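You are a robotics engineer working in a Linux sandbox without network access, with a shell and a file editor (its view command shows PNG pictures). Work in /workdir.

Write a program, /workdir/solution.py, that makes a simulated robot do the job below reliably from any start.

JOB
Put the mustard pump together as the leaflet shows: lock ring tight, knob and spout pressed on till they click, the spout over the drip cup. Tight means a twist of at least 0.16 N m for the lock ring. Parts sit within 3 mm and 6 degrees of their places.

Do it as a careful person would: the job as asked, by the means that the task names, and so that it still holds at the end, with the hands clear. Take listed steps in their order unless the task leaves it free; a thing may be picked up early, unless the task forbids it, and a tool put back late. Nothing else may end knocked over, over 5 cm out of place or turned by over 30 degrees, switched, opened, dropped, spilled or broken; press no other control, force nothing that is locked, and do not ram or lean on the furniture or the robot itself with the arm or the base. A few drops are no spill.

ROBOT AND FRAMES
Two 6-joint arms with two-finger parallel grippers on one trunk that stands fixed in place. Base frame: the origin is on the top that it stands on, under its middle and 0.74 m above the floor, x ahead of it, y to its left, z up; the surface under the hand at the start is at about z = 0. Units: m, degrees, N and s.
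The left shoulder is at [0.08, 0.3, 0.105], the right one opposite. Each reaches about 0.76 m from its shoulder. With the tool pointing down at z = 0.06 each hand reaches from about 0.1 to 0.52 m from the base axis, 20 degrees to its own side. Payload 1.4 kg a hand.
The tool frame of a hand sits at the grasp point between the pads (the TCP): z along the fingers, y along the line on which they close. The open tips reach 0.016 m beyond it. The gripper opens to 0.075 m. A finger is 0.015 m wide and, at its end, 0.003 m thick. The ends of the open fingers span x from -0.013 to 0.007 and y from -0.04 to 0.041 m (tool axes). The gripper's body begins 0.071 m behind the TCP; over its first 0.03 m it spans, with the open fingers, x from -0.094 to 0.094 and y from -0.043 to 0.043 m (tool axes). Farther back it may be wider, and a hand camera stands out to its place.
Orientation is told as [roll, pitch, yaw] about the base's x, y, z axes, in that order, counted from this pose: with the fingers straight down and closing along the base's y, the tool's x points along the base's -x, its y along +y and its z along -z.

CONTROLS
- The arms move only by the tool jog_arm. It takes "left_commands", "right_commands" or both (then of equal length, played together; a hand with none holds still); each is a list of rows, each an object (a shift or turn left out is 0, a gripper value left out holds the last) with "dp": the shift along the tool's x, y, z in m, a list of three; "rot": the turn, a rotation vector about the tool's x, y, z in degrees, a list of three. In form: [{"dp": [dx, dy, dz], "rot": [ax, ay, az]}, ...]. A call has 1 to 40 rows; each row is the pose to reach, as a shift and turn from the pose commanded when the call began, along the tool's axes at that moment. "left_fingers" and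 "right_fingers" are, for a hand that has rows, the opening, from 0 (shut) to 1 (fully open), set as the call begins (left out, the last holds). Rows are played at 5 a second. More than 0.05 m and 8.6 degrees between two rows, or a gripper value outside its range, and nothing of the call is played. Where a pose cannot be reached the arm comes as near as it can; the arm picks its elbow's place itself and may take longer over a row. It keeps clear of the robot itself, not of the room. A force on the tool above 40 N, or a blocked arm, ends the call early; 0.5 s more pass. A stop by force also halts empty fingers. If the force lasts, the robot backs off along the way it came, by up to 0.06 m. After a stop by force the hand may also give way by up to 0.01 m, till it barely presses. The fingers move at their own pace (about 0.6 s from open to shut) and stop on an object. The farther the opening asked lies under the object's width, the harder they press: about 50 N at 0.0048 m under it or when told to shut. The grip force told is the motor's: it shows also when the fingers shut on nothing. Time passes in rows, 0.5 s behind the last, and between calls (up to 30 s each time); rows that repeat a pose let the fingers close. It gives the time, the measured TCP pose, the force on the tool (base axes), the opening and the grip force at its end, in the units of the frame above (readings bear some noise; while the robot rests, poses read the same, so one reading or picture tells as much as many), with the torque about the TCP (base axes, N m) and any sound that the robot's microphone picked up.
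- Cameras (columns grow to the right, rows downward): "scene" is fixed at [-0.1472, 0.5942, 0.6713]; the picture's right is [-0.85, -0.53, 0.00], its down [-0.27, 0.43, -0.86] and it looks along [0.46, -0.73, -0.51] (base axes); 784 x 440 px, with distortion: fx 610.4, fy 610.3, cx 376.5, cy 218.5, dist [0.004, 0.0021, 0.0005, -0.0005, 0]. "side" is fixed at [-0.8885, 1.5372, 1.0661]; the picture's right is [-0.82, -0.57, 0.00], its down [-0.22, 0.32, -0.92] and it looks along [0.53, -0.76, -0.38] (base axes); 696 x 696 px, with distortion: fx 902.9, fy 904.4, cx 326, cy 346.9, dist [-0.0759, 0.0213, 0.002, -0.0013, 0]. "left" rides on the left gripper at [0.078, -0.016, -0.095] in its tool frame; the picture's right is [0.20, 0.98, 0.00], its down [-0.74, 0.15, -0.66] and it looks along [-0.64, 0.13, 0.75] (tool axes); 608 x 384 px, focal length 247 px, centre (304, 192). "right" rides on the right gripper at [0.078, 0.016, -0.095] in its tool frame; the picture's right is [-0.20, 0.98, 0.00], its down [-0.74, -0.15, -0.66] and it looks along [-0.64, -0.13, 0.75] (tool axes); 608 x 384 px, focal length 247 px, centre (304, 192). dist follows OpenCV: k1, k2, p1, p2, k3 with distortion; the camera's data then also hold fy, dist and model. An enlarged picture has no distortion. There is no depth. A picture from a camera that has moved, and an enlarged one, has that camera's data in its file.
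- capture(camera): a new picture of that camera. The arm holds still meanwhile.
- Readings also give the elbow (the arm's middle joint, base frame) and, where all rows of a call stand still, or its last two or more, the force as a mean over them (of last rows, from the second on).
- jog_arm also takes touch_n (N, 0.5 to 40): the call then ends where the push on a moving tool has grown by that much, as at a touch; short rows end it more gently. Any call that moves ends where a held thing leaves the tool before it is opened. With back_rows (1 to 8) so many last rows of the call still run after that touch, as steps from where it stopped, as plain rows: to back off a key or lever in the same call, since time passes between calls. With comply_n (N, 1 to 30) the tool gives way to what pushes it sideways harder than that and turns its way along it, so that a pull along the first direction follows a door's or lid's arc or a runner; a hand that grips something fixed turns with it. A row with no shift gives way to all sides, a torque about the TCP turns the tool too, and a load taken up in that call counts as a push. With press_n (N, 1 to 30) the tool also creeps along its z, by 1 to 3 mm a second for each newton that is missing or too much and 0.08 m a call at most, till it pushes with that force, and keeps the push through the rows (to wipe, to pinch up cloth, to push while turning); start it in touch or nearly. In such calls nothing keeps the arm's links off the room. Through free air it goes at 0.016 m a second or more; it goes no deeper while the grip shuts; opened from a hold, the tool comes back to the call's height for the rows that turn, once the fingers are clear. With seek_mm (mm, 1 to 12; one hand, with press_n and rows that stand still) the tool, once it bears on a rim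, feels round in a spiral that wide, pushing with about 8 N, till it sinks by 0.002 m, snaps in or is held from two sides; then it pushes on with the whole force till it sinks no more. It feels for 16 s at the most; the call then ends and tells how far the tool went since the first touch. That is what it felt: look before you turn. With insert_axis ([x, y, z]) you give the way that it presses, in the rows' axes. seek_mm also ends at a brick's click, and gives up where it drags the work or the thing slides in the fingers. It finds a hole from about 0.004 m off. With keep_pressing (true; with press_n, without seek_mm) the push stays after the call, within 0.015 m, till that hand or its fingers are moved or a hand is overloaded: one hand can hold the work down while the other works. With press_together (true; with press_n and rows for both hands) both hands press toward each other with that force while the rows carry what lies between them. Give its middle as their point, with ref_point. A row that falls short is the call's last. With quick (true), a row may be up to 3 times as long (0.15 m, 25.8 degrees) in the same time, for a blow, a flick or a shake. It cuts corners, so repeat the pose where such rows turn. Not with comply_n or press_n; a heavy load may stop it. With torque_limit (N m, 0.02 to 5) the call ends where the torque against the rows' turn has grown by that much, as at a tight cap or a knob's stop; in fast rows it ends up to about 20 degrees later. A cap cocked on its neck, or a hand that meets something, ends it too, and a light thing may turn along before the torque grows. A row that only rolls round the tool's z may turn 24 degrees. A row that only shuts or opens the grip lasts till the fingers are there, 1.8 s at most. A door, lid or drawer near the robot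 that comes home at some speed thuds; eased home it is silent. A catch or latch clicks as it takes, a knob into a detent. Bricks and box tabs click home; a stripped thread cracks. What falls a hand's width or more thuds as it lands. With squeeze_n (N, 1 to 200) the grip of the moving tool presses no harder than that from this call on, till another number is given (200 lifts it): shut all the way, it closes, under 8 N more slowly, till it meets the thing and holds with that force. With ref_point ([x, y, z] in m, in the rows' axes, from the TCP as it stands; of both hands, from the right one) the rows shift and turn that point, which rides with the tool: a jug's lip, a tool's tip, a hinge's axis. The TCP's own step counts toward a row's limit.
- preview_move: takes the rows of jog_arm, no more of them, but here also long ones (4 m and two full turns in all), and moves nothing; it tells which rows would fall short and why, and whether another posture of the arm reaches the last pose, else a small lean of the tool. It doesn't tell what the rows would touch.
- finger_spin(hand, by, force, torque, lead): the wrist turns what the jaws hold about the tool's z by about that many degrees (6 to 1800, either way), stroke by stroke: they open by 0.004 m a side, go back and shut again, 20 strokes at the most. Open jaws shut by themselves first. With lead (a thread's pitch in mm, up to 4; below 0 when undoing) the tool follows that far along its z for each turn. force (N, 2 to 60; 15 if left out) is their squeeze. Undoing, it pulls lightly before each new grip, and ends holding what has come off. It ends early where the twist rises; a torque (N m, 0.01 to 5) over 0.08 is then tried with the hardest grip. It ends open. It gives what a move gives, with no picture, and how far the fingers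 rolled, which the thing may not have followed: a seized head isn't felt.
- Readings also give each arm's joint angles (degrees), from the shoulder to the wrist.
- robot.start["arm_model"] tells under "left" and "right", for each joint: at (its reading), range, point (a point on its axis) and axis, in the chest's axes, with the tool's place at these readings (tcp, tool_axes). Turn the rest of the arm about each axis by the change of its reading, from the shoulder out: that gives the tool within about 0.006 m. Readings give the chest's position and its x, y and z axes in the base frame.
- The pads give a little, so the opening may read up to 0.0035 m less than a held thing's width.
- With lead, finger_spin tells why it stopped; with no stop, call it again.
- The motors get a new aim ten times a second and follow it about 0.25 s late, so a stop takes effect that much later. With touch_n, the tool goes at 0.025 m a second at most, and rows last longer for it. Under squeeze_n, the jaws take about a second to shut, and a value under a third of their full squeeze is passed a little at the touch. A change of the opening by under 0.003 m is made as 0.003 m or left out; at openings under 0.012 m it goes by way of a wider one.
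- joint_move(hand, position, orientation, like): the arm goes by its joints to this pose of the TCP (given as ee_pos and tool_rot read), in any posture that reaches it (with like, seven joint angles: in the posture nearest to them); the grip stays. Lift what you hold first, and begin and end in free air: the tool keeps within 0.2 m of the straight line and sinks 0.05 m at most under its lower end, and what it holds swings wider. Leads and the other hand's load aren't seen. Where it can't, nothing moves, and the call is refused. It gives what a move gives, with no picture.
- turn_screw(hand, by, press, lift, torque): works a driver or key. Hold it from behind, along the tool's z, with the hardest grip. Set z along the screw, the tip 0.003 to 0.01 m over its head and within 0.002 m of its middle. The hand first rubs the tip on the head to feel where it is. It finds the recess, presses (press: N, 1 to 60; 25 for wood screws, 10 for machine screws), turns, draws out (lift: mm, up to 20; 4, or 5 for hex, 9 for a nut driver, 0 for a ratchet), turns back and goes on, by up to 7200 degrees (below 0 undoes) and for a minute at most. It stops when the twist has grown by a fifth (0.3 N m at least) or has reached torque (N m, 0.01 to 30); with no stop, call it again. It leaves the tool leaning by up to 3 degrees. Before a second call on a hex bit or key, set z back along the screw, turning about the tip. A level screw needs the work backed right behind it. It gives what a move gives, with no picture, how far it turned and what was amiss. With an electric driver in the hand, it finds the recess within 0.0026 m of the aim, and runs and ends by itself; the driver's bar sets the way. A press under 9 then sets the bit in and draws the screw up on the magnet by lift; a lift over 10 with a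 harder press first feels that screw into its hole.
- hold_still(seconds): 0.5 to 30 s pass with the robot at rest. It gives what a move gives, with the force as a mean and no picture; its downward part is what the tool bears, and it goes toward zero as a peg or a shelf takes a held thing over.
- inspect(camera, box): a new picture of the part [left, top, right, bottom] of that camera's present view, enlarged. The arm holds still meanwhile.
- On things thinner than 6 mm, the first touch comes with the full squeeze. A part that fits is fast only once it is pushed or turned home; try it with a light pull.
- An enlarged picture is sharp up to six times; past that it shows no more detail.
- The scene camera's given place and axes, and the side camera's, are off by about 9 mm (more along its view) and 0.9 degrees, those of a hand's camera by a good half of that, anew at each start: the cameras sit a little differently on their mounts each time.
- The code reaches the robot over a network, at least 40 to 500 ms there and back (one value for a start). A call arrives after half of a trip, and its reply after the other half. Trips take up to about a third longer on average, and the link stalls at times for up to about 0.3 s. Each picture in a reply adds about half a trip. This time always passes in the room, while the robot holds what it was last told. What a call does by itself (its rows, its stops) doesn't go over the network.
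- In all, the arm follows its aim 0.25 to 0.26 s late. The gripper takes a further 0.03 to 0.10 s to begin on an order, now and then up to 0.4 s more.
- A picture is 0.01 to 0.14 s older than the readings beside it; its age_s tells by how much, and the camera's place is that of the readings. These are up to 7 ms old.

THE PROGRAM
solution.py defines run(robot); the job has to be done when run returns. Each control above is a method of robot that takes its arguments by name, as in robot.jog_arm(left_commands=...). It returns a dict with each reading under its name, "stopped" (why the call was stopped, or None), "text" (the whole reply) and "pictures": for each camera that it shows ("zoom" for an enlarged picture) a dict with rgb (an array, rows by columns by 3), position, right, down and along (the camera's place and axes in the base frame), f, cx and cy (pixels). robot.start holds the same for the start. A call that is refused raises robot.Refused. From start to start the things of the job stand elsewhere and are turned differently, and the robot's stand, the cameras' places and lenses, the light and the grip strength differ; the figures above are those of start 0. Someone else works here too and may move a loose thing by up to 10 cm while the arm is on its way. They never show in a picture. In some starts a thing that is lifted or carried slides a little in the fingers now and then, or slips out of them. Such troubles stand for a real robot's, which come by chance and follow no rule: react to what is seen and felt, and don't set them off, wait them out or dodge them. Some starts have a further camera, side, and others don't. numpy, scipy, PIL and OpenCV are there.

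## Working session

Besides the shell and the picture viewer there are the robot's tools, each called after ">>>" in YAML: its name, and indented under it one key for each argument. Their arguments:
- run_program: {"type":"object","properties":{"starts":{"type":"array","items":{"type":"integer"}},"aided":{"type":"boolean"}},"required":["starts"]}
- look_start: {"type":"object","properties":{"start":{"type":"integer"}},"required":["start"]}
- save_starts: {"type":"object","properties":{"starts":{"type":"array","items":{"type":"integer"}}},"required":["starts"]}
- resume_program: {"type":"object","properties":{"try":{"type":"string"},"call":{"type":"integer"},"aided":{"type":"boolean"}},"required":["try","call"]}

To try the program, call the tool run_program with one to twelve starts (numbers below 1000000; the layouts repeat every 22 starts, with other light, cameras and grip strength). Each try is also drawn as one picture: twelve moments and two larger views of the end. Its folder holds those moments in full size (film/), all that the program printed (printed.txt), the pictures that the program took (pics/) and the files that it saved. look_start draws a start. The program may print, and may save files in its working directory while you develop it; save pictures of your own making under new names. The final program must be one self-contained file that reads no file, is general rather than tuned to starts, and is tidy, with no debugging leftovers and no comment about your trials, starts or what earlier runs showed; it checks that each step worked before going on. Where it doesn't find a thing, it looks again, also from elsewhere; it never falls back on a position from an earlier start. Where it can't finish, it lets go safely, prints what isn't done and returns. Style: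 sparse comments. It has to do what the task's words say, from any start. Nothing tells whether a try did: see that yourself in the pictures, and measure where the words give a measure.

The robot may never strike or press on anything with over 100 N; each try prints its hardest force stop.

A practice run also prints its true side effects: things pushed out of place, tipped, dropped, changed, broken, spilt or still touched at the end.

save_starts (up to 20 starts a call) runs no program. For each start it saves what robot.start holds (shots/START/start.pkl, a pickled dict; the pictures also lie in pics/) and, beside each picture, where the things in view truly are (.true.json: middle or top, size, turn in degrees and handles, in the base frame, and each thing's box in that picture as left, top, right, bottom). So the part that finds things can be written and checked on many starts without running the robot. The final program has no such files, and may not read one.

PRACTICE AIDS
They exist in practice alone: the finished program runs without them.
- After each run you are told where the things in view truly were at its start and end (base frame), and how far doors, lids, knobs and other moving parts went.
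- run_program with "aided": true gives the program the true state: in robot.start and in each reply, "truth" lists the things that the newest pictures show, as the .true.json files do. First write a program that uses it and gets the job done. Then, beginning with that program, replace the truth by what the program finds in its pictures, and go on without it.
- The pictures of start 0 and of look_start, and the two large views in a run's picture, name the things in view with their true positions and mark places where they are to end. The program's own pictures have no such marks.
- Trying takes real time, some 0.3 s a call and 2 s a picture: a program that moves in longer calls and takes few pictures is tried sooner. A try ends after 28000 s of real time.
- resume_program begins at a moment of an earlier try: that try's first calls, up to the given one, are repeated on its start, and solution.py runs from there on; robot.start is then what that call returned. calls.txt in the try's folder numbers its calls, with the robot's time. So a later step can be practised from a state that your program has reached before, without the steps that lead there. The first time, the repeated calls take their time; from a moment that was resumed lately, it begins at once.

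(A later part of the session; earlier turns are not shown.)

```bash
cd /workdir && cat src/a_geom.py src/b_parts.py src/c_arm.py src/d_hand.py
```

```text
"""Puts the mustard pump together: cup, lid, barrel, ball, spring, plunger, lock ring, knob, spout.

The cameras and the arms' joints are calibrated on the drying board and the well. The parts are
found by colour and fitted by their outlines. Grips and paths are planned against a model of the room.
"""
from collections import Counter
from contextlib import suppress
from functools import cache

import cv2
import numpy as np
from scipy.ndimage import gaussian_filter, gaussian_filter1d, maximum_filter
from scipy.spatial import ConvexHull
from scipy.spatial.distance import cdist
from scipy.spatial.transform import Rotation

MM = 1e-3
DEG = np.pi / 180
EX, EY, EZ = np.eye(3)


class Failed(Exception):
    """A step did not work."""


class Stopped(Failed):
    """The robot ended a move early."""


class Shifted(Failed):
    """The well is not where it was."""


class Lost(Failed):
    """A part can't be found."""


class NoWay(Failed):
    """An arm has no free way; nothing has moved."""


# ---------------------------------------------------------------- poses

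def unit(v):
    return v / (np.linalg.norm(v, axis=-1, keepdims=True) + 1e-12)


def length(v):
    return np.linalg.norm(v, axis=-1)


def pose(R=np.eye(3), p=(0, 0, 0)):
    R, p = np.asarray(R), np.asarray(p)
    T = np.zeros(np.broadcast_shapes(R.shape[:-2], p.shape[:-1]) + (4, 4))
    T[..., :3, :3], T[..., :3, 3], T[..., 3, 3] = R, p, 1
    return T


def shift(p):
    return pose(p=p)


def turn(axis, angle):
    K = np.cross(np.eye(3), np.asarray(axis, float))
    a = np.asarray(angle, float)[..., None, None]
    return pose(np.eye(3) + np.sin(a) * K + (1 - np.cos(a)) * K @ K)


def inv(T):
    R = np.swapaxes(T[..., :3, :3], -1, -2)
    return pose(R, -(R @ T[..., :3, 3:])[..., 0])


def apply(T, X):
    return X @ np.swapaxes(T[..., :3, :3], -1, -2) + T[..., None, :3, 3]


def twist(v):
    v = np.array(v, float)
    return pose(Rotation.from_rotvec(v[..., 3:].reshape(-1, 3)).as_matrix().reshape(v.shape[:-1] + (3, 3)), v[..., :3])


def untwist(T):
    rotation = Rotation.from_matrix(T[..., :3, :3].reshape(-1, 3, 3)).as_rotvec()
    return np.concatenate([T[..., :3, 3], rotation.reshape(T.shape[:-2] + (3,))], -1)


def raised(T, height):
    return shift(np.multiply.outer(height, EZ)) @ T


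def drawn_back(T, distance):
    return T @ shift(-np.multiply.outer(distance, EZ))


def about(point, T):
    return shift(point) @ T @ shift(-np.asarray(point))


def swing(a, b):
    """The least rotation that takes direction a to direction b."""
    axis = np.cross(a, b)
    return turn(unit(axis) if length(axis) > 1e-9 else EX, np.arctan2(length(axis), a @ b))


def lean(T):
    return np.arccos(np.clip(T[..., 2, 2], -1, 1))


def heading(T):
    return np.arctan2(T[..., 1, 0] - T[..., 0, 1], T[..., 0, 0] + T[..., 1, 1])


def wrap(a):
    return (a + np.pi) % (2 * np.pi) - np.pi


def spread(mm, deg, frame=np.eye(4), pivot=(0, 0, 0)):
    """Covariance of a pose in its own axes, from deviations along the axes in which it is `frame`.

    The turns are about pivot, a point in its own axes."""
    s = np.r_[np.ones(3) * mm * MM, np.ones(3) * deg * DEG]
    A = np.kron(np.eye(2), frame[:3, :3].T)
    A[:3, 3:] = np.cross(np.eye(3), np.array(pivot, float)) @ A[3:, 3:]
    return A @ np.diag(s ** 2) @ A.T


# ---------------------------------------------------------------- shapes

class Shape:
    """A rigid thing made of tubes and convex blocks, with its edges. Sizes are given in mm."""

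    def __init__(self, opaque=True):
        self.tubes, self.blocks, self.rims, self.corners, self.opaque = [], [], [], [], opaque

    def rim(self, stuff, centre, tangent, radius, middle, half_arc, crease):
        """Samples of a rounded edge whose normals lie within half_arc of middle."""
        one = np.ones((len(centre), 1))
        self.rims.append(np.hstack([centre, tangent * one, middle * one,
                                    one * [radius, np.cos(half_arc), crease, STUFFS.index(stuff)]]))

    def ridge(self, stuff, r, z, first, last, crease=False, bevel=0.1, T=np.eye(4)):
        """A circular edge whose normals rise from first to last degrees."""
        a, rise = np.linspace(0, 2 * np.pi, int(np.clip(3 * r, 24, 64)), endpoint=False), (first + last) / 2 * DEG
        out, along = np.c_[np.cos(a), np.sin(a), 0 * a], np.c_[-np.sin(a), np.cos(a), 0 * a]
        self.rim(stuff, apply(T, (out * r + EZ * z) * MM), along @ T[:3, :3].T, bevel * MM,
                 (out * np.cos(rise) + EZ * np.sin(rise)) @ T[:3, :3].T, abs(last - first) / 2 * DEG, crease)
        return self

    def tube(self, stuff, r, z0, z1, bore=0, at=(0, 0, 0), axis=EZ, bevel=(0.1, 0.1), creases="", ends="bt", sides=True):
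        T = shift(np.array(at) * MM) @ swing(EZ, unit(np.array(axis, float)))
        r, z0, z1, bore, low, high = np.array([r, z0, z1, bore, *bevel]) * MM
        self.tubes.append((inv(T), r, z0, z1, bore, max(low, high), stuff))
        self.corners.append(apply(T, np.array([[x, y, z] for x in (-r, r) for y in (-r, r) for z in (z0, z1)])))
        for end, z, up, b in (("b", z0, -1, low), ("t", z1, 1, high)):
            if end in ends:
                self.ridge(stuff, (r - b) / MM, (z - up * b) / MM, 0, 90 * up, end in creases, b / MM, T)
                if bore:
                    self.ridge(stuff, bore / MM + 0.1, z / MM - 0.1 * up, 90 * up, 180 * up, end.upper() in creases, 0.1, T)
        R = T[:3, :3]
        n = int((z1 - z0 - low - high) / (2 * MM) + 0.5)
        if n > 0 and sides:
            z = np.linspace(z0 + low, z1 - high, 2 * n + 1)[1::2]
            self.rim(stuff, apply(T, np.outer(z, EZ)), R[:, 2], r, R[:, 0], np.pi, False)
        return self

    def ball(self, stuff, r, at):
        k = np.arange(50) + 0.5
        tangents = unit(np.c_[np.cos(2.4 * k), np.sin(2.4 * k), np.tan(np.arcsin(k / 50))])
        self.rim(stuff, np.tile(np.array(at) * MM, (50, 1)), tangents, r * MM, EZ, np.pi, False)
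        return self.tube(stuff, r, -r, r, at=at, bevel=(r, r), ends="")

    def wire(self, stuff, points, r=0.01, outward=EZ, half_arc=np.pi):
        points = np.array(points, float) * MM
        self.rim(stuff, (points[1:] + points[:-1]) / 2, unit(np.diff(points, axis=0)), r * MM, outward, half_arc, False)
        self.corners.append(points)
        return self

    def block(self, stuff, points):
        points = np.array(points, float) * MM
        planes = np.unique(ConvexHull(points).equations.round(7), axis=0)
        self.blocks.append((planes, 0.0, stuff))
        self.corners.append(points)
        return self

    def box(self, stuff, lo, hi, bevel=0.4, upright=None, creases=False, step=3, edges=True, solid=True):
        """upright is the radius of the four standing edges, where it differs from bevel."""
        lo, hi, b = np.array(lo) * MM, np.array(hi) * MM, bevel * MM
        u = b if upright is None else upright * MM
        if solid:
            self.blocks.append((np.vstack([np.c_[np.eye(3), -hi], np.c_[-np.eye(3), lo]]), max(b, u), stuff))
            self.corners.append(np.array([lo, hi]))
        for k in range(3 if edges else 0):
            rho, gap = (u, b) if k == 2 else (b, u)
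            n = max(int((hi[k] - lo[k] - 2 * gap) / (step * MM)), 1)
            for si in (-1, 1):
                for sj in (-1, 1):
                    side = np.insert([si, sj], k, 0)
                    c = np.tile((lo + hi) / 2 + side * ((hi - lo) / 2 - rho), (n, 1))
                    c[:, k] = np.linspace(lo[k] + gap, hi[k] - gap, 2 * n + 1)[1::2]
                    self.rim(stuff, c, np.eye(3)[k], rho, unit(side), np.pi / 4, creases)
        return self

    def done(self):
        corners = np.vstack(self.corners)
        self.lo, self.hi = corners.min(0), corners.max(0)
        self.centre, self.radius = (self.lo + self.hi) / 2, length(self.hi - self.lo) / 2
        self.edges = np.vstack(self.rims) if self.rims else np.zeros((0, 13))
        return self

    def distances(self, X, hollow=True):
        for T, r, z0, z1, bore, bevel, stuff in self.tubes:
            Y = X @ T[:3, :3].T + T[:3, 3]
            rho = np.hypot(Y[..., 0], Y[..., 1])
            a = np.maximum(rho - r, bore - rho) if bore and hollow else rho - r
            b = np.maximum(z0 - Y[..., 2], Y[..., 2] - z1)
            yield stuff, np.hypot(np.maximum(a, 0), np.maximum(b, 0)) + np.minimum(np.maximum(a, b), 0)
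        for planes, bevel, stuff in self.blocks:
            d = X @ planes[:, :3].T + planes[:, 3]
            yield stuff, (length(np.maximum(d, 0)) + np.minimum(d.max(-1), 0) if bevel else d.max(-1))

    def distance(self, X, hollow=True):
        return np.min([d for stuff, d in self.distances(X, hollow)], axis=0)

    def skin(self, count):
        """Points of the surface: the outermost in many directions, and others spread between them."""
        rng = np.random.default_rng(0)
        X = rng.uniform(self.lo - MM, self.hi + MM, (40000, 3))
        X = X[np.abs(self.distance(X, False)) < 0.3 * MM]
        chosen = list(np.unique((X / (self.hi - self.lo) @ rng.normal(size=(3, count * 2 // 3))).argmax(0)))
        while len(chosen) < count:
            chosen.append(cdist(X, X[chosen]).min(1).argmax())
        return X[rng.permutation(chosen)]

    def hides(self, X, eye, grow=0.0):
        """Whether the shape lies between each point of X and the eye."""
        hidden = np.zeros(len(X), bool)
        ray = eye - X
        t = np.clip(((self.centre - X) * ray).sum(1) / (ray * ray).sum(1), 0, 1)
        near = length(X + t[:, None] * ray - self.centre) < self.radius + grow
        if not (near.any() and self.opaque):
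            return hidden
        X, ray = X[near], ray[near]
        hit = np.zeros(len(X), bool)
        for planes, bevel, stuff in self.blocks:
            d = planes[:, :3] @ X.T + planes[:, 3:] + 0.3 * bevel + 0.2 * MM - grow
            rate = planes[:, :3] @ ray.T + 1e-12
            t = -d / rate
            hit |= np.where(rate < 0, t, 0).max(0).clip(0) < np.where(rate > 0, t, 1).min(0).clip(None, 1)
        for T, r, z0, z1, bore, bevel, stuff in self.tubes:
            Y, v, m = apply(T, X), ray @ T[:3, :3].T + 1e-12, 0.3 * bevel + 0.2 * MM - grow
            ta, tb = (z0 + m - Y[:, 2]) / v[:, 2], (z1 - m - Y[:, 2]) / v[:, 2]
            vv = v[:, 0] ** 2 + v[:, 1] ** 2
            mid = -(Y[:, 0] * v[:, 0] + Y[:, 1] * v[:, 1]) / vv
            miss = Y[:, 0] ** 2 + Y[:, 1] ** 2 - mid ** 2 * vv
            half = np.sqrt(np.maximum((r - m) ** 2 - miss, 0) / vv)
            t0 = np.maximum(np.minimum(ta, tb), mid - half).clip(0)
            t1 = np.minimum(np.maximum(ta, tb), mid + half).clip(None, 1)
            inner = np.sqrt(np.maximum((bore + m) ** 2 - miss, 0) / vv) if bore else 0
            hit |= (t0 < t1) & ((t0 < mid - inner) | (t1 > mid + inner))
        hidden[near] = hit
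        return hidden

    def outline(self, eye, most=400):
        """Points of the visible outline and creases, with their outward directions and their stuff."""
        E = self.edges
        c, t, m, rho, arc = E[:, :3], E[:, 3:6], E[:, 6:9], E[:, 9:10], E[:, 10]
        v = eye - c
        v -= t * (v * t).sum(1, keepdims=True)
        s = np.minimum(rho / (length(v)[:, None] + 1e-9), 0.9)
        v = unit(v)
        side = np.cross(t, v)
        found = []
        for sign in (1, -1):
            n = sign * side * np.sqrt(1 - s * s) + v * s
            found.append(np.c_[c + rho * n, n, E[:, 12]][(n * m).sum(1) >= arc - 1e-9])
        crease = (E[:, 11] > 0) & ((m * v).sum(1) > 0.78)
        found.append(np.c_[c + rho * m, side, -np.ones(len(c))][crease])
        P = np.vstack(found)
        if len(P) > most:
            P = P[np.linspace(0, len(P) - 1, most).astype(int)]
        P = P[~self.hides(P[:, :3] + 0.3 * MM * P[:, 3:6] * (P[:, 6:] >= 0), eye)]
        return P[:, :3], P[:, 3:6], P[:, 6].astype(int)


class Cloud:
    """A thing made of balls: rows of centre and radius."""

    def __init__(self, balls):
        self.c, self.r = balls[:, :3], balls[:, 3]
        self.lo, self.hi = (self.c - self.r[:, None]).min(0), (self.c + self.r[:, None]).max(0)

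    def distance(self, X):
        return (cdist(X, self.c) - self.r).min(1)

    def hides(self, X, eye, grow=0.0):
        ray, c = X - eye, self.c - eye
        far = (ray * ray).sum(1)[:, None]
        along = ray @ c.T
        t = np.clip(along / far, 0, 1)
        return (t * t * far - 2 * t * along + (c * c).sum(1) < (self.r + grow) ** 2).any(1)


def moved(T, balls):
    X = apply(T, balls[:, :3])
    return np.concatenate([X, np.broadcast_to(balls[:, 3:], X.shape[:-1] + (1,))], -1)


def clearance(things, balls, limit=0.04):
    """For each set of balls, the least gap to the things, which are (shape, pose) pairs."""
    gap = np.full(len(balls), limit)
    middle = balls[:, ::4, :3].mean(1)
    extent = (length(balls[..., :3] - middle[:, None]) + balls[..., 3]).max(1) + limit
    beyond = lambda shape, Y: np.maximum(shape.lo - Y, Y - shape.hi).max(-1)
    for shape, T in things:
        sets = np.flatnonzero((beyond(shape, (middle - T[:3, 3]) @ T[:3, :3]) < extent) & (gap > -0.015))
        Y, r = (balls[sets, :, :3] - T[:3, 3]) @ T[:3, :3], balls[sets, :, 3]
        near = beyond(shape, Y) - r < gap[sets, None]
        if near.any():
            np.minimum.at(gap, sets[near.nonzero()[0]], shape.distance(Y[near]) - r[near])
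    return gap


# ---------------------------------------------------------------- the things

STUFFS = ["white", "black", "red", "yellow", "blue", "steel", "other"]
NECK, SOCKET = np.array([18, 0, 0]), np.array([-42, 0, 0])
PITCH, THREAD = 7.63 * MM, 3 * MM
BALL_STAND, SPRING_HOLDER, SPOUT_HOLDER = (-85, -115, 0), (15, 125, 0), (45, -170, 0)


def with_holders(s):
    for at, r, bore, top in (((-85, 125, 0), 19.8, 15.4, 37), (SPRING_HOLDER, 15.5, 11.3, 34), (BALL_STAND, 8, 0, 23.8),
                             (SPOUT_HOLDER, 11, 6.7, 27.7), ((95, -120, 0), 15.7, 11.5, 22)):
        s.tube("blue", r, 12, top, bore, at, creases="tT")
    return s.done()


def make_well():
    s = Shape().box("yellow", (-65, -55, 12), (65, 55, 130), bevel=3.5, upright=9, step=4)
    for x, y in ((1, 0), (0, 1), (-1, 0), (0, -1)):
        lip = [62.5 * x, 52.5 * y, 127.5] + np.outer(np.linspace(-1, 1, 22), [52 * y, 42 * x, 0])
        s.wire("yellow", lip, 2.5, unit(np.array([-x, -y, 1.0])), 45 * DEG)
    s.box("black", (-145, -65, 0), (75, 65, 12), bevel=5.6, step=5)
    return s.tube("black", 26.7, 12, 18, 22, (-105, 0, 0), creases="tT").done()


def make_lid():
    s = Shape().box("steel", (-67, -57, 8), (67, 57, 12), bevel=0.3, step=4)
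    s.box("steel", (-59, -49, 0), (59, 49, 8), edges=False)
    s.tube("steel", 22, 12, 34, 17, NECK, creases="t")
    return s.tube("steel", 11.7, 12, 31, 8.8, SOCKET, creases="t").done()


def make_spring():
    a = np.linspace(-1.4, 11.7, 290)
    z = np.interp(a, [-1.4, -0.4, 0, 10.7, 11.7], [1, 2, 4.7, 86.6, 88.7])
    s = Shape(opaque=False).wire("steel", np.c_[9.6 * np.cos(2 * np.pi * a), 9.6 * np.sin(2 * np.pi * a), z], 0.9)
    return s.tube("steel", 10.5, 0, 90, ends="", sides=False).done()


def make_knob():
    s = Shape().tube("red", 11, 0, 13, 6.3, ends="b", creases="bB").tube("red", 21, 16, 26, ends="")
    for r, z0, z1 in ((13, 13, 16), (16.6, 26, 28.5), (12.4, 26, 31)):
        s.tube("red", r, z0, z1, ends="", sides=False)
    s.ridge("red", 20.9, 16.1, -73, 0, True).ridge("red", 20.9, 25.9, 0, 59, True)
    return s.ridge("red", 16.8, 28.4, 54, 64).ridge("red", 12.6, 30.9, 59, 90).done()


def make_spout():
    s = Shape().tube("steel", 6.4, 0, 15, bevel=(1.5, 0.1), ends="b").tube("steel", 11, 15, 20, creases="tb")
    bends = np.array([(0, 0, 20), (0, 0, 56), (-3.5, 0, 66), (-14, 0, 70.3), (-50, 0, 70.3), (-59.5, 0, 66.5),
                      (-63, 0, 57), (-63, 0, 43.5)])
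    for a, b in zip(bends, bends[1:]):
        s.tube("steel", 6.4, 0, length(b - a), at=a, axis=b - a, ends="t" * bool(b[2] < 50), creases="t")
    return s.done()


def slab(lo, hi):
    return Shape().box("other", lo, hi, edges=False).done()


BOARD = with_holders(Shape().box("blue", (-150, -300, 0), (150, 300, 12), bevel=5.4, upright=5, step=2))
BOARD_HOLDERS, WELL = with_holders(Shape()), make_well()
CARD = Shape().box("white", (0, -210, 0), (3, 210, 300), step=6).done()
LEAFLET, LEAFLET_ANYWHERE = slab((-1, -213, -3), (150, 213, 303)), slab((-15, -270, -3), (150, 270, 320))
LEAFLET_AT = shift([0.186, 0, 0.003]) @ turn(EY, 30 * DEG)
WALL = slab((385, -1500, 0), (900, 1500, 1500))
TABLE = slab((-500, -1500, -100), (1200, 1500, 0))
UNSEARCHED = slab((70, -1000, 0), (700, 1000, 145))
OUTSKIRTS = [slab((-200, -1000, 0), (400, -490, 115)), slab((-200, 430, 0), (400, 1000, 55))]


class Hold:
    """A round stretch of a part that may be gripped. pads are the points of the finger that may bear on it.

    play is how much wider the fingers open, and final whether the part may be set in by this hold."""

    def __init__(self, centre, width, price=0.0, axis=EZ, pads=((-2, 6), (-1, 11)), play=16, final=True):
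        self.frame = shift(np.array(centre) * MM) @ swing(EZ, unit(np.array(axis, float)))
        self.width, self.price, self.final = width * MM, price, final
        self.pads = np.insert(pads, 1, 0, axis=1) * MM
        self.open, self.loose = np.minimum([width + play, width + min(play, 11)], 75) * MM


class Part:
    """A loose part, modelled as it sits in the pump, with z up from its lower end.

    seat is its place in the well's frame, where base takes it; entry is how far above that the two first meet.
    drops are the heights above the seat at which it may be let go, and rests the tilts at which it may be put down."""

    def __init__(self, name, shape, base, seat, entry, holds, drops=(0,), rests=(0,), squeeze=200, weight=0.2,
                 round=True):
        self.name, self.shape, self.base, self.seat = name, shape, base, shift(np.array(seat) * MM)
        self.entry, self.holds, self.drops, self.rests = entry * MM, holds, np.array(drops) * MM, rests
        self.squeeze, self.weight, self.round = squeeze, weight, round
        self.balls = np.pad(shape.skin(70), ((0, 0), (0, 1)))


TIPS = ((-2, 6), (-1, 11), (-1, 13.5))
CUP = Part("drip cup", Shape().tube("white", 21, 1.2, 31.8, 17.2, creases="tT").done(), "well", (-105, 0, 12), 6,
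           [Hold((0, 0, 24), 42), Hold((0, 0, 8), 42, 1)], squeeze=20)
LID = Part("lid", make_lid(), "well", (0, 0, 122), 8, [Hold(NECK + [0, 0, 27], 44)], weight=3.0, round=False)
BARREL = Part("barrel", Shape().tube("white", 15, 0, 5, bevel=(1.5, 0.1), ends="b").tube("white", 15, 5, 120, 13.7, ends="")
              .tube("white", 21, 120, 128, 13.7, creases="t").done(), LID, NECK + [0, 0, 36], 120,
              [Hold((0, 0, 124), 42), Hold((0, 0, 100), 30, 0.5), Hold((0, 0, 45), 30, 1)],
              drops=(4, 8, 12, 32, 38, 46), rests=(0, 87))
BALL = Part("ball", Shape().ball("black", 7, (0, 0, 7)).done(), BARREL, NECK + [0, 0, 42], 122,
            [Hold((0, 0, 7), 14, pads=[(-1, 13)])], drops=(124, 127), squeeze=20)
SPRING = Part("spring", make_spring(), BARREL, NECK + [0, 0, 47], 117, [Hold((0, 0, 62), 21), Hold((0, 0, 28), 21, 1)],
              drops=(55, 63, 71, 79, 105), rests=(90,), squeeze=20)
PLUNGER = Part("plunger", Shape().tube("black", 11.1, 0, 24, bevel=(1.8, 0.1), creases="t")
               .tube("steel", 6, 24, 80, bevel=(0.1, 1.6), ends="t").done(), BARREL, NECK + [0, 0, 137], 27,
               [Hold((0, 0, 58), 12, pads=TIPS), Hold((0, 0, 12), 22.2, final=False)], drops=(4,), rests=(0, 95), weight=0.6)
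RING = Part("lock ring", Shape().tube("black", 28, 0, 18, 22.4, creases="bB", ends="b")
            .tube("black", 28, 18, 23, 6.4, creases="tT", ends="t").done(), PLUNGER, NECK + [0, 0, 146], 71,
            [Hold((0, 0, 15), 56), Hold((0, 0, 6), 56, 1, final=False)], drops=(9,))
KNOB = Part("knob", make_knob(), PLUNGER, NECK + [0, 0, 205], 12,
            [Hold((0, 0, 21), 42), Hold((0, 0, 6), 22, 0.5, final=False)], rests=(0, 65))
SPOUT = Part("spout", make_spout(), LID, SOCKET + [0, 0, 139], 14,
             [Hold((0, 0, 44), 12.8, pads=TIPS), Hold((0, 0, 33), 12.8, 0.6, pads=TIPS[1:], play=11),
              Hold((-24, 0, 70.3), 12.8, 0.6, EX, TIPS[1:], 12, False), Hold((-42, 0, 70.3), 12.8, 0.3, EX, TIPS[1:], 12, False),
              Hold((-63, 0, 50), 12.8, 0.8, EZ, TIPS[1:], 12, False), Hold((0, 0, 7), 12.8, 0.8, EZ, TIPS[1:], 12, False)],
             rests=(95, -95), round=False)
PARTS = [CUP, LID, BARREL, BALL, SPRING, PLUNGER, RING, KNOB, SPOUT]
SNAPS, HIDDEN = (KNOB, SPOUT), (BALL, SPRING)


# ---------------------------------------------------------------- the arms

SIDE = {"left": 1, "right": -1}
DOWN = pose(np.diag([-1.0, 1, -1]))
UPPER_ARM, FOREARM, ELBOW_KINK = 0.264, np.hypot(0.245, 0.06), np.arctan2(0.06, 0.245)
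WRIST = np.array([-0.044, 0, -0.1662])
LIMITS = np.array([[-148, -88, 2, -88, 2, -118], [173, 118, 175, 88, 178, 118]]) * DEG


def links(hand, q):
    """The frames at the shoulder, the elbow, the two wrist joints and the tool."""
    s, q = SIDE[hand], np.moveaxis(q, -1, 0)
    shoulder = shift([0.06, 0.3 * s, 0.105]) @ turn(EZ, -s * q[0]) @ shift([0.02, 0, 0]) @ turn(EY, q[1])
    elbow = shoulder @ shift([0, 0, UPPER_ARM]) @ turn(EY, q[2] - np.pi / 2)
    pitch = elbow @ shift([0.245, 0, 0.06]) @ turn(EY, q[3] - np.pi / 2)
    yaw = pitch @ shift([0, 0, -0.074]) @ turn(EX, s * (q[4] - np.pi / 2))
    return shoulder, elbow, pitch, yaw, yaw @ turn(EZ, s * q[5]) @ DOWN @ shift(-WRIST)


def forward(hand, q):
    return links(hand, q)[-1]


def inverse(hand, T):
    """Joint angles for tool poses, and how much reach is left."""
    s = SIDE[hand]
    x, y, z = (T[..., :3, k] for k in range(3))
    W = T[..., :3, :3] @ WRIST + T[..., :3, 3] - [0.06, 0.3 * s, 0.105]
    az = np.arctan2(W[..., 1], W[..., 0])
    c, n = np.cos(az), np.sin(az)
    tilt = np.arctan2(z[..., 0] * c + z[..., 1] * n, -z[..., 2])
    axis = np.stack([c * np.cos(tilt), n * np.cos(tilt), np.sin(tilt)], -1)
    r = np.hypot(W[..., 0], W[..., 1]) - 0.02 - 0.074 * np.sin(tilt)
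    h = W[..., 2] + 0.074 * np.cos(tilt)
    d = np.hypot(r, h)
    q1 = np.arctan2(r, h) - np.arccos(np.clip((UPPER_ARM ** 2 + d * d - FOREARM ** 2) / (2 * UPPER_ARM * d), -1, 1))
    q2 = np.arccos(np.clip((d * d - UPPER_ARM ** 2 - FOREARM ** 2) / (2 * UPPER_ARM * FOREARM), -1, 1)) + ELBOW_KINK
    q4 = np.pi / 2 + s * np.arcsin(np.clip(z[..., 1] * c - z[..., 0] * n, -1, 1))
    q5 = s * np.arctan2(-(y * axis).sum(-1), -(x * axis).sum(-1))
    return np.stack([-s * az, q1, q2, np.pi - tilt - q1 - q2, q4, q5], -1), UPPER_ARM + FOREARM - d


def jacobian(hand, q, point=np.zeros(3)):
    """How a point of the tool and the tool's axes move with each joint, in base axes."""
    T = forward(hand, q + np.vstack([np.zeros(6), np.eye(6) * 1e-5]))
    X = T[:, :3, :3] @ point + T[:, :3, 3]
    w = Rotation.from_matrix(T[1:, :3, :3] @ T[0, :3, :3].T).as_rotvec()
    return np.hstack([X[1:] - X[0], w]).T / 1e-5


def finger_thickness(z):
    return np.interp(z, [-70, -48, -13, 16], [24, 21, 6.4, 2.5])


def finger_back(z):
    return np.interp(z, [-70, -62, -52, -30, 13, 16], [-95, -95, -65, -44, -10, -7])


def make_finger(side):
    s = Shape()
    for lo, hi in ((-13, 16), (-48, -13), (-70, -48)):
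        s.block("other", [(x, side * y, z) for z in (lo, hi) for x in (6.5, finger_back(z))
                          for y in (0, finger_thickness(z))])
    return s.done()


def make_open_fingers():
    """The lines of the open fingers that a hand's camera sees against the room."""
    s = Shape()
    corners = np.array([(4.7, 0, 15.8), (6.2, 1.85, 14), (6.6, 6.4, -13), (7, 20.7, -48), (-7, -0.5, 14.2), (-43.7, 1, -30)])
    for side in (1, -1):
        V = (corners + [0, 37.5, 0]) * [1, side, 1]
        for a, b, outward, n in ((1, 2, side * EY, 14), (2, 3, side * EY, 16), (4, 5, -EX, 20), (0, 1, EZ, 3),
                                 (0, 4, unit(EZ - side * EY), 5)):
            s.wire("black", np.linspace(V[a], V[b], n + 1), outward=outward, half_arc=np.pi / 2)
    return s.done()


def finger_points():
    """Points on one finger: x, y from its pad, z, and the room that each should keep."""
    out = [(finger_back(z), z) for z in (-28, -38, -50, -53, -58, -60, -62)]
    for z in (16, 12, 7, 1, -6, -14, -23, -33, -44, -55, -66):
        out += [(x, z) for x in np.linspace(6, finger_back(z), int((6 - finger_back(z)) / (6 + (16 - z) * 0.16)) + 2)]
    return np.array([(x, y, z, 0.3 + (16 - z) * 0.065) for x, z in out for y in (0, finger_thickness(z))]) * MM


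FINGERS = {side: make_finger(side) for side in (1, -1)}
OPEN_FINGERS, FINGER_POINTS = make_open_fingers(), finger_points()
PALM = slab((-95, -46, -92), (7, 46, -66))
BODY_BALLS = np.array(
    [(x, y, -79, 18) for x in (-84, -58, -32, -6) for y in (-33, -11, 11, 33)]
    + [(-82, 0, -102, 22)] + [(-44, 0, z, 38) for z in (-110, -140, -170)]
    + [(x, 0, -119 + 0.1 * x, 14) for x in (0, 20, 40, 60)] + [(85, 0, -105, 24)], float) * MM
ROUGH_FINGER = np.array([(0, 1, 9, 10), (-7, 3, -6, 15), (-4, 7, -28, 15), (-27, 5, -26, 15), (-8, 10, -52, 20),
                         (-36, 10, -50, 20), (-62, 10, -62, 18)], float) * MM
BASE = Shape().box("other", (-50, -100, 0), (50, 100, 15), edges=False).tube("other", 55, 0, 140, ends="").done()
MAST = Shape().tube("other", 52, 0, 70, ends="").tube("other", 35, 0, 700, axis=(-0.3, 0, 1), ends="").done()
FIXTURES = [(TABLE, np.eye(4)), (MAST, np.eye(4)), (BASE, shift([0.06, 0.3, 0])), (BASE, shift([0.06, -0.3, 0]))]
GUARDS = [(Shape().tube("other", 78, 0, 160, ends="").done(), shift([0.06, y, 0])) for y in (0.3, -0.3)]


def finger_balls(gap, fine=True):
    one = (FINGER_POINTS if fine else ROUGH_FINGER) + [0, gap / 2, 0, 0]
    return np.vstack([one, one * [1, -1, 1, 1]])


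def hand_balls(hand, gap, fine=True):
    body = BODY_BALLS.copy()
    body[-5:, 1] = -SIDE[hand] * np.linspace(0.004, 0.017, 5)
    return np.vstack([finger_balls(gap, fine), body])


def arm_balls(hand, q):
    shoulder, elbow, pitch, yaw, tool = links(hand, q)
    return np.concatenate([
        moved(shoulder, np.array([[0, 0, 0.14, 0.05], [0, 0, 0.2, 0.055], [0, 0, 0.26, 0.06]])),
        moved(elbow, np.array([[x, 0, 0.06, r] for x, r in ((0.03, 0.06), (0.09, 0.05), (0.15, 0.045), (0.2, 0.045))])),
        moved(pitch, np.array([[0, 0, 0, 0.052], [0.05, 0, -0.074, 0.045], [0.075, 0, -0.074, 0.045]]))], -2)
```

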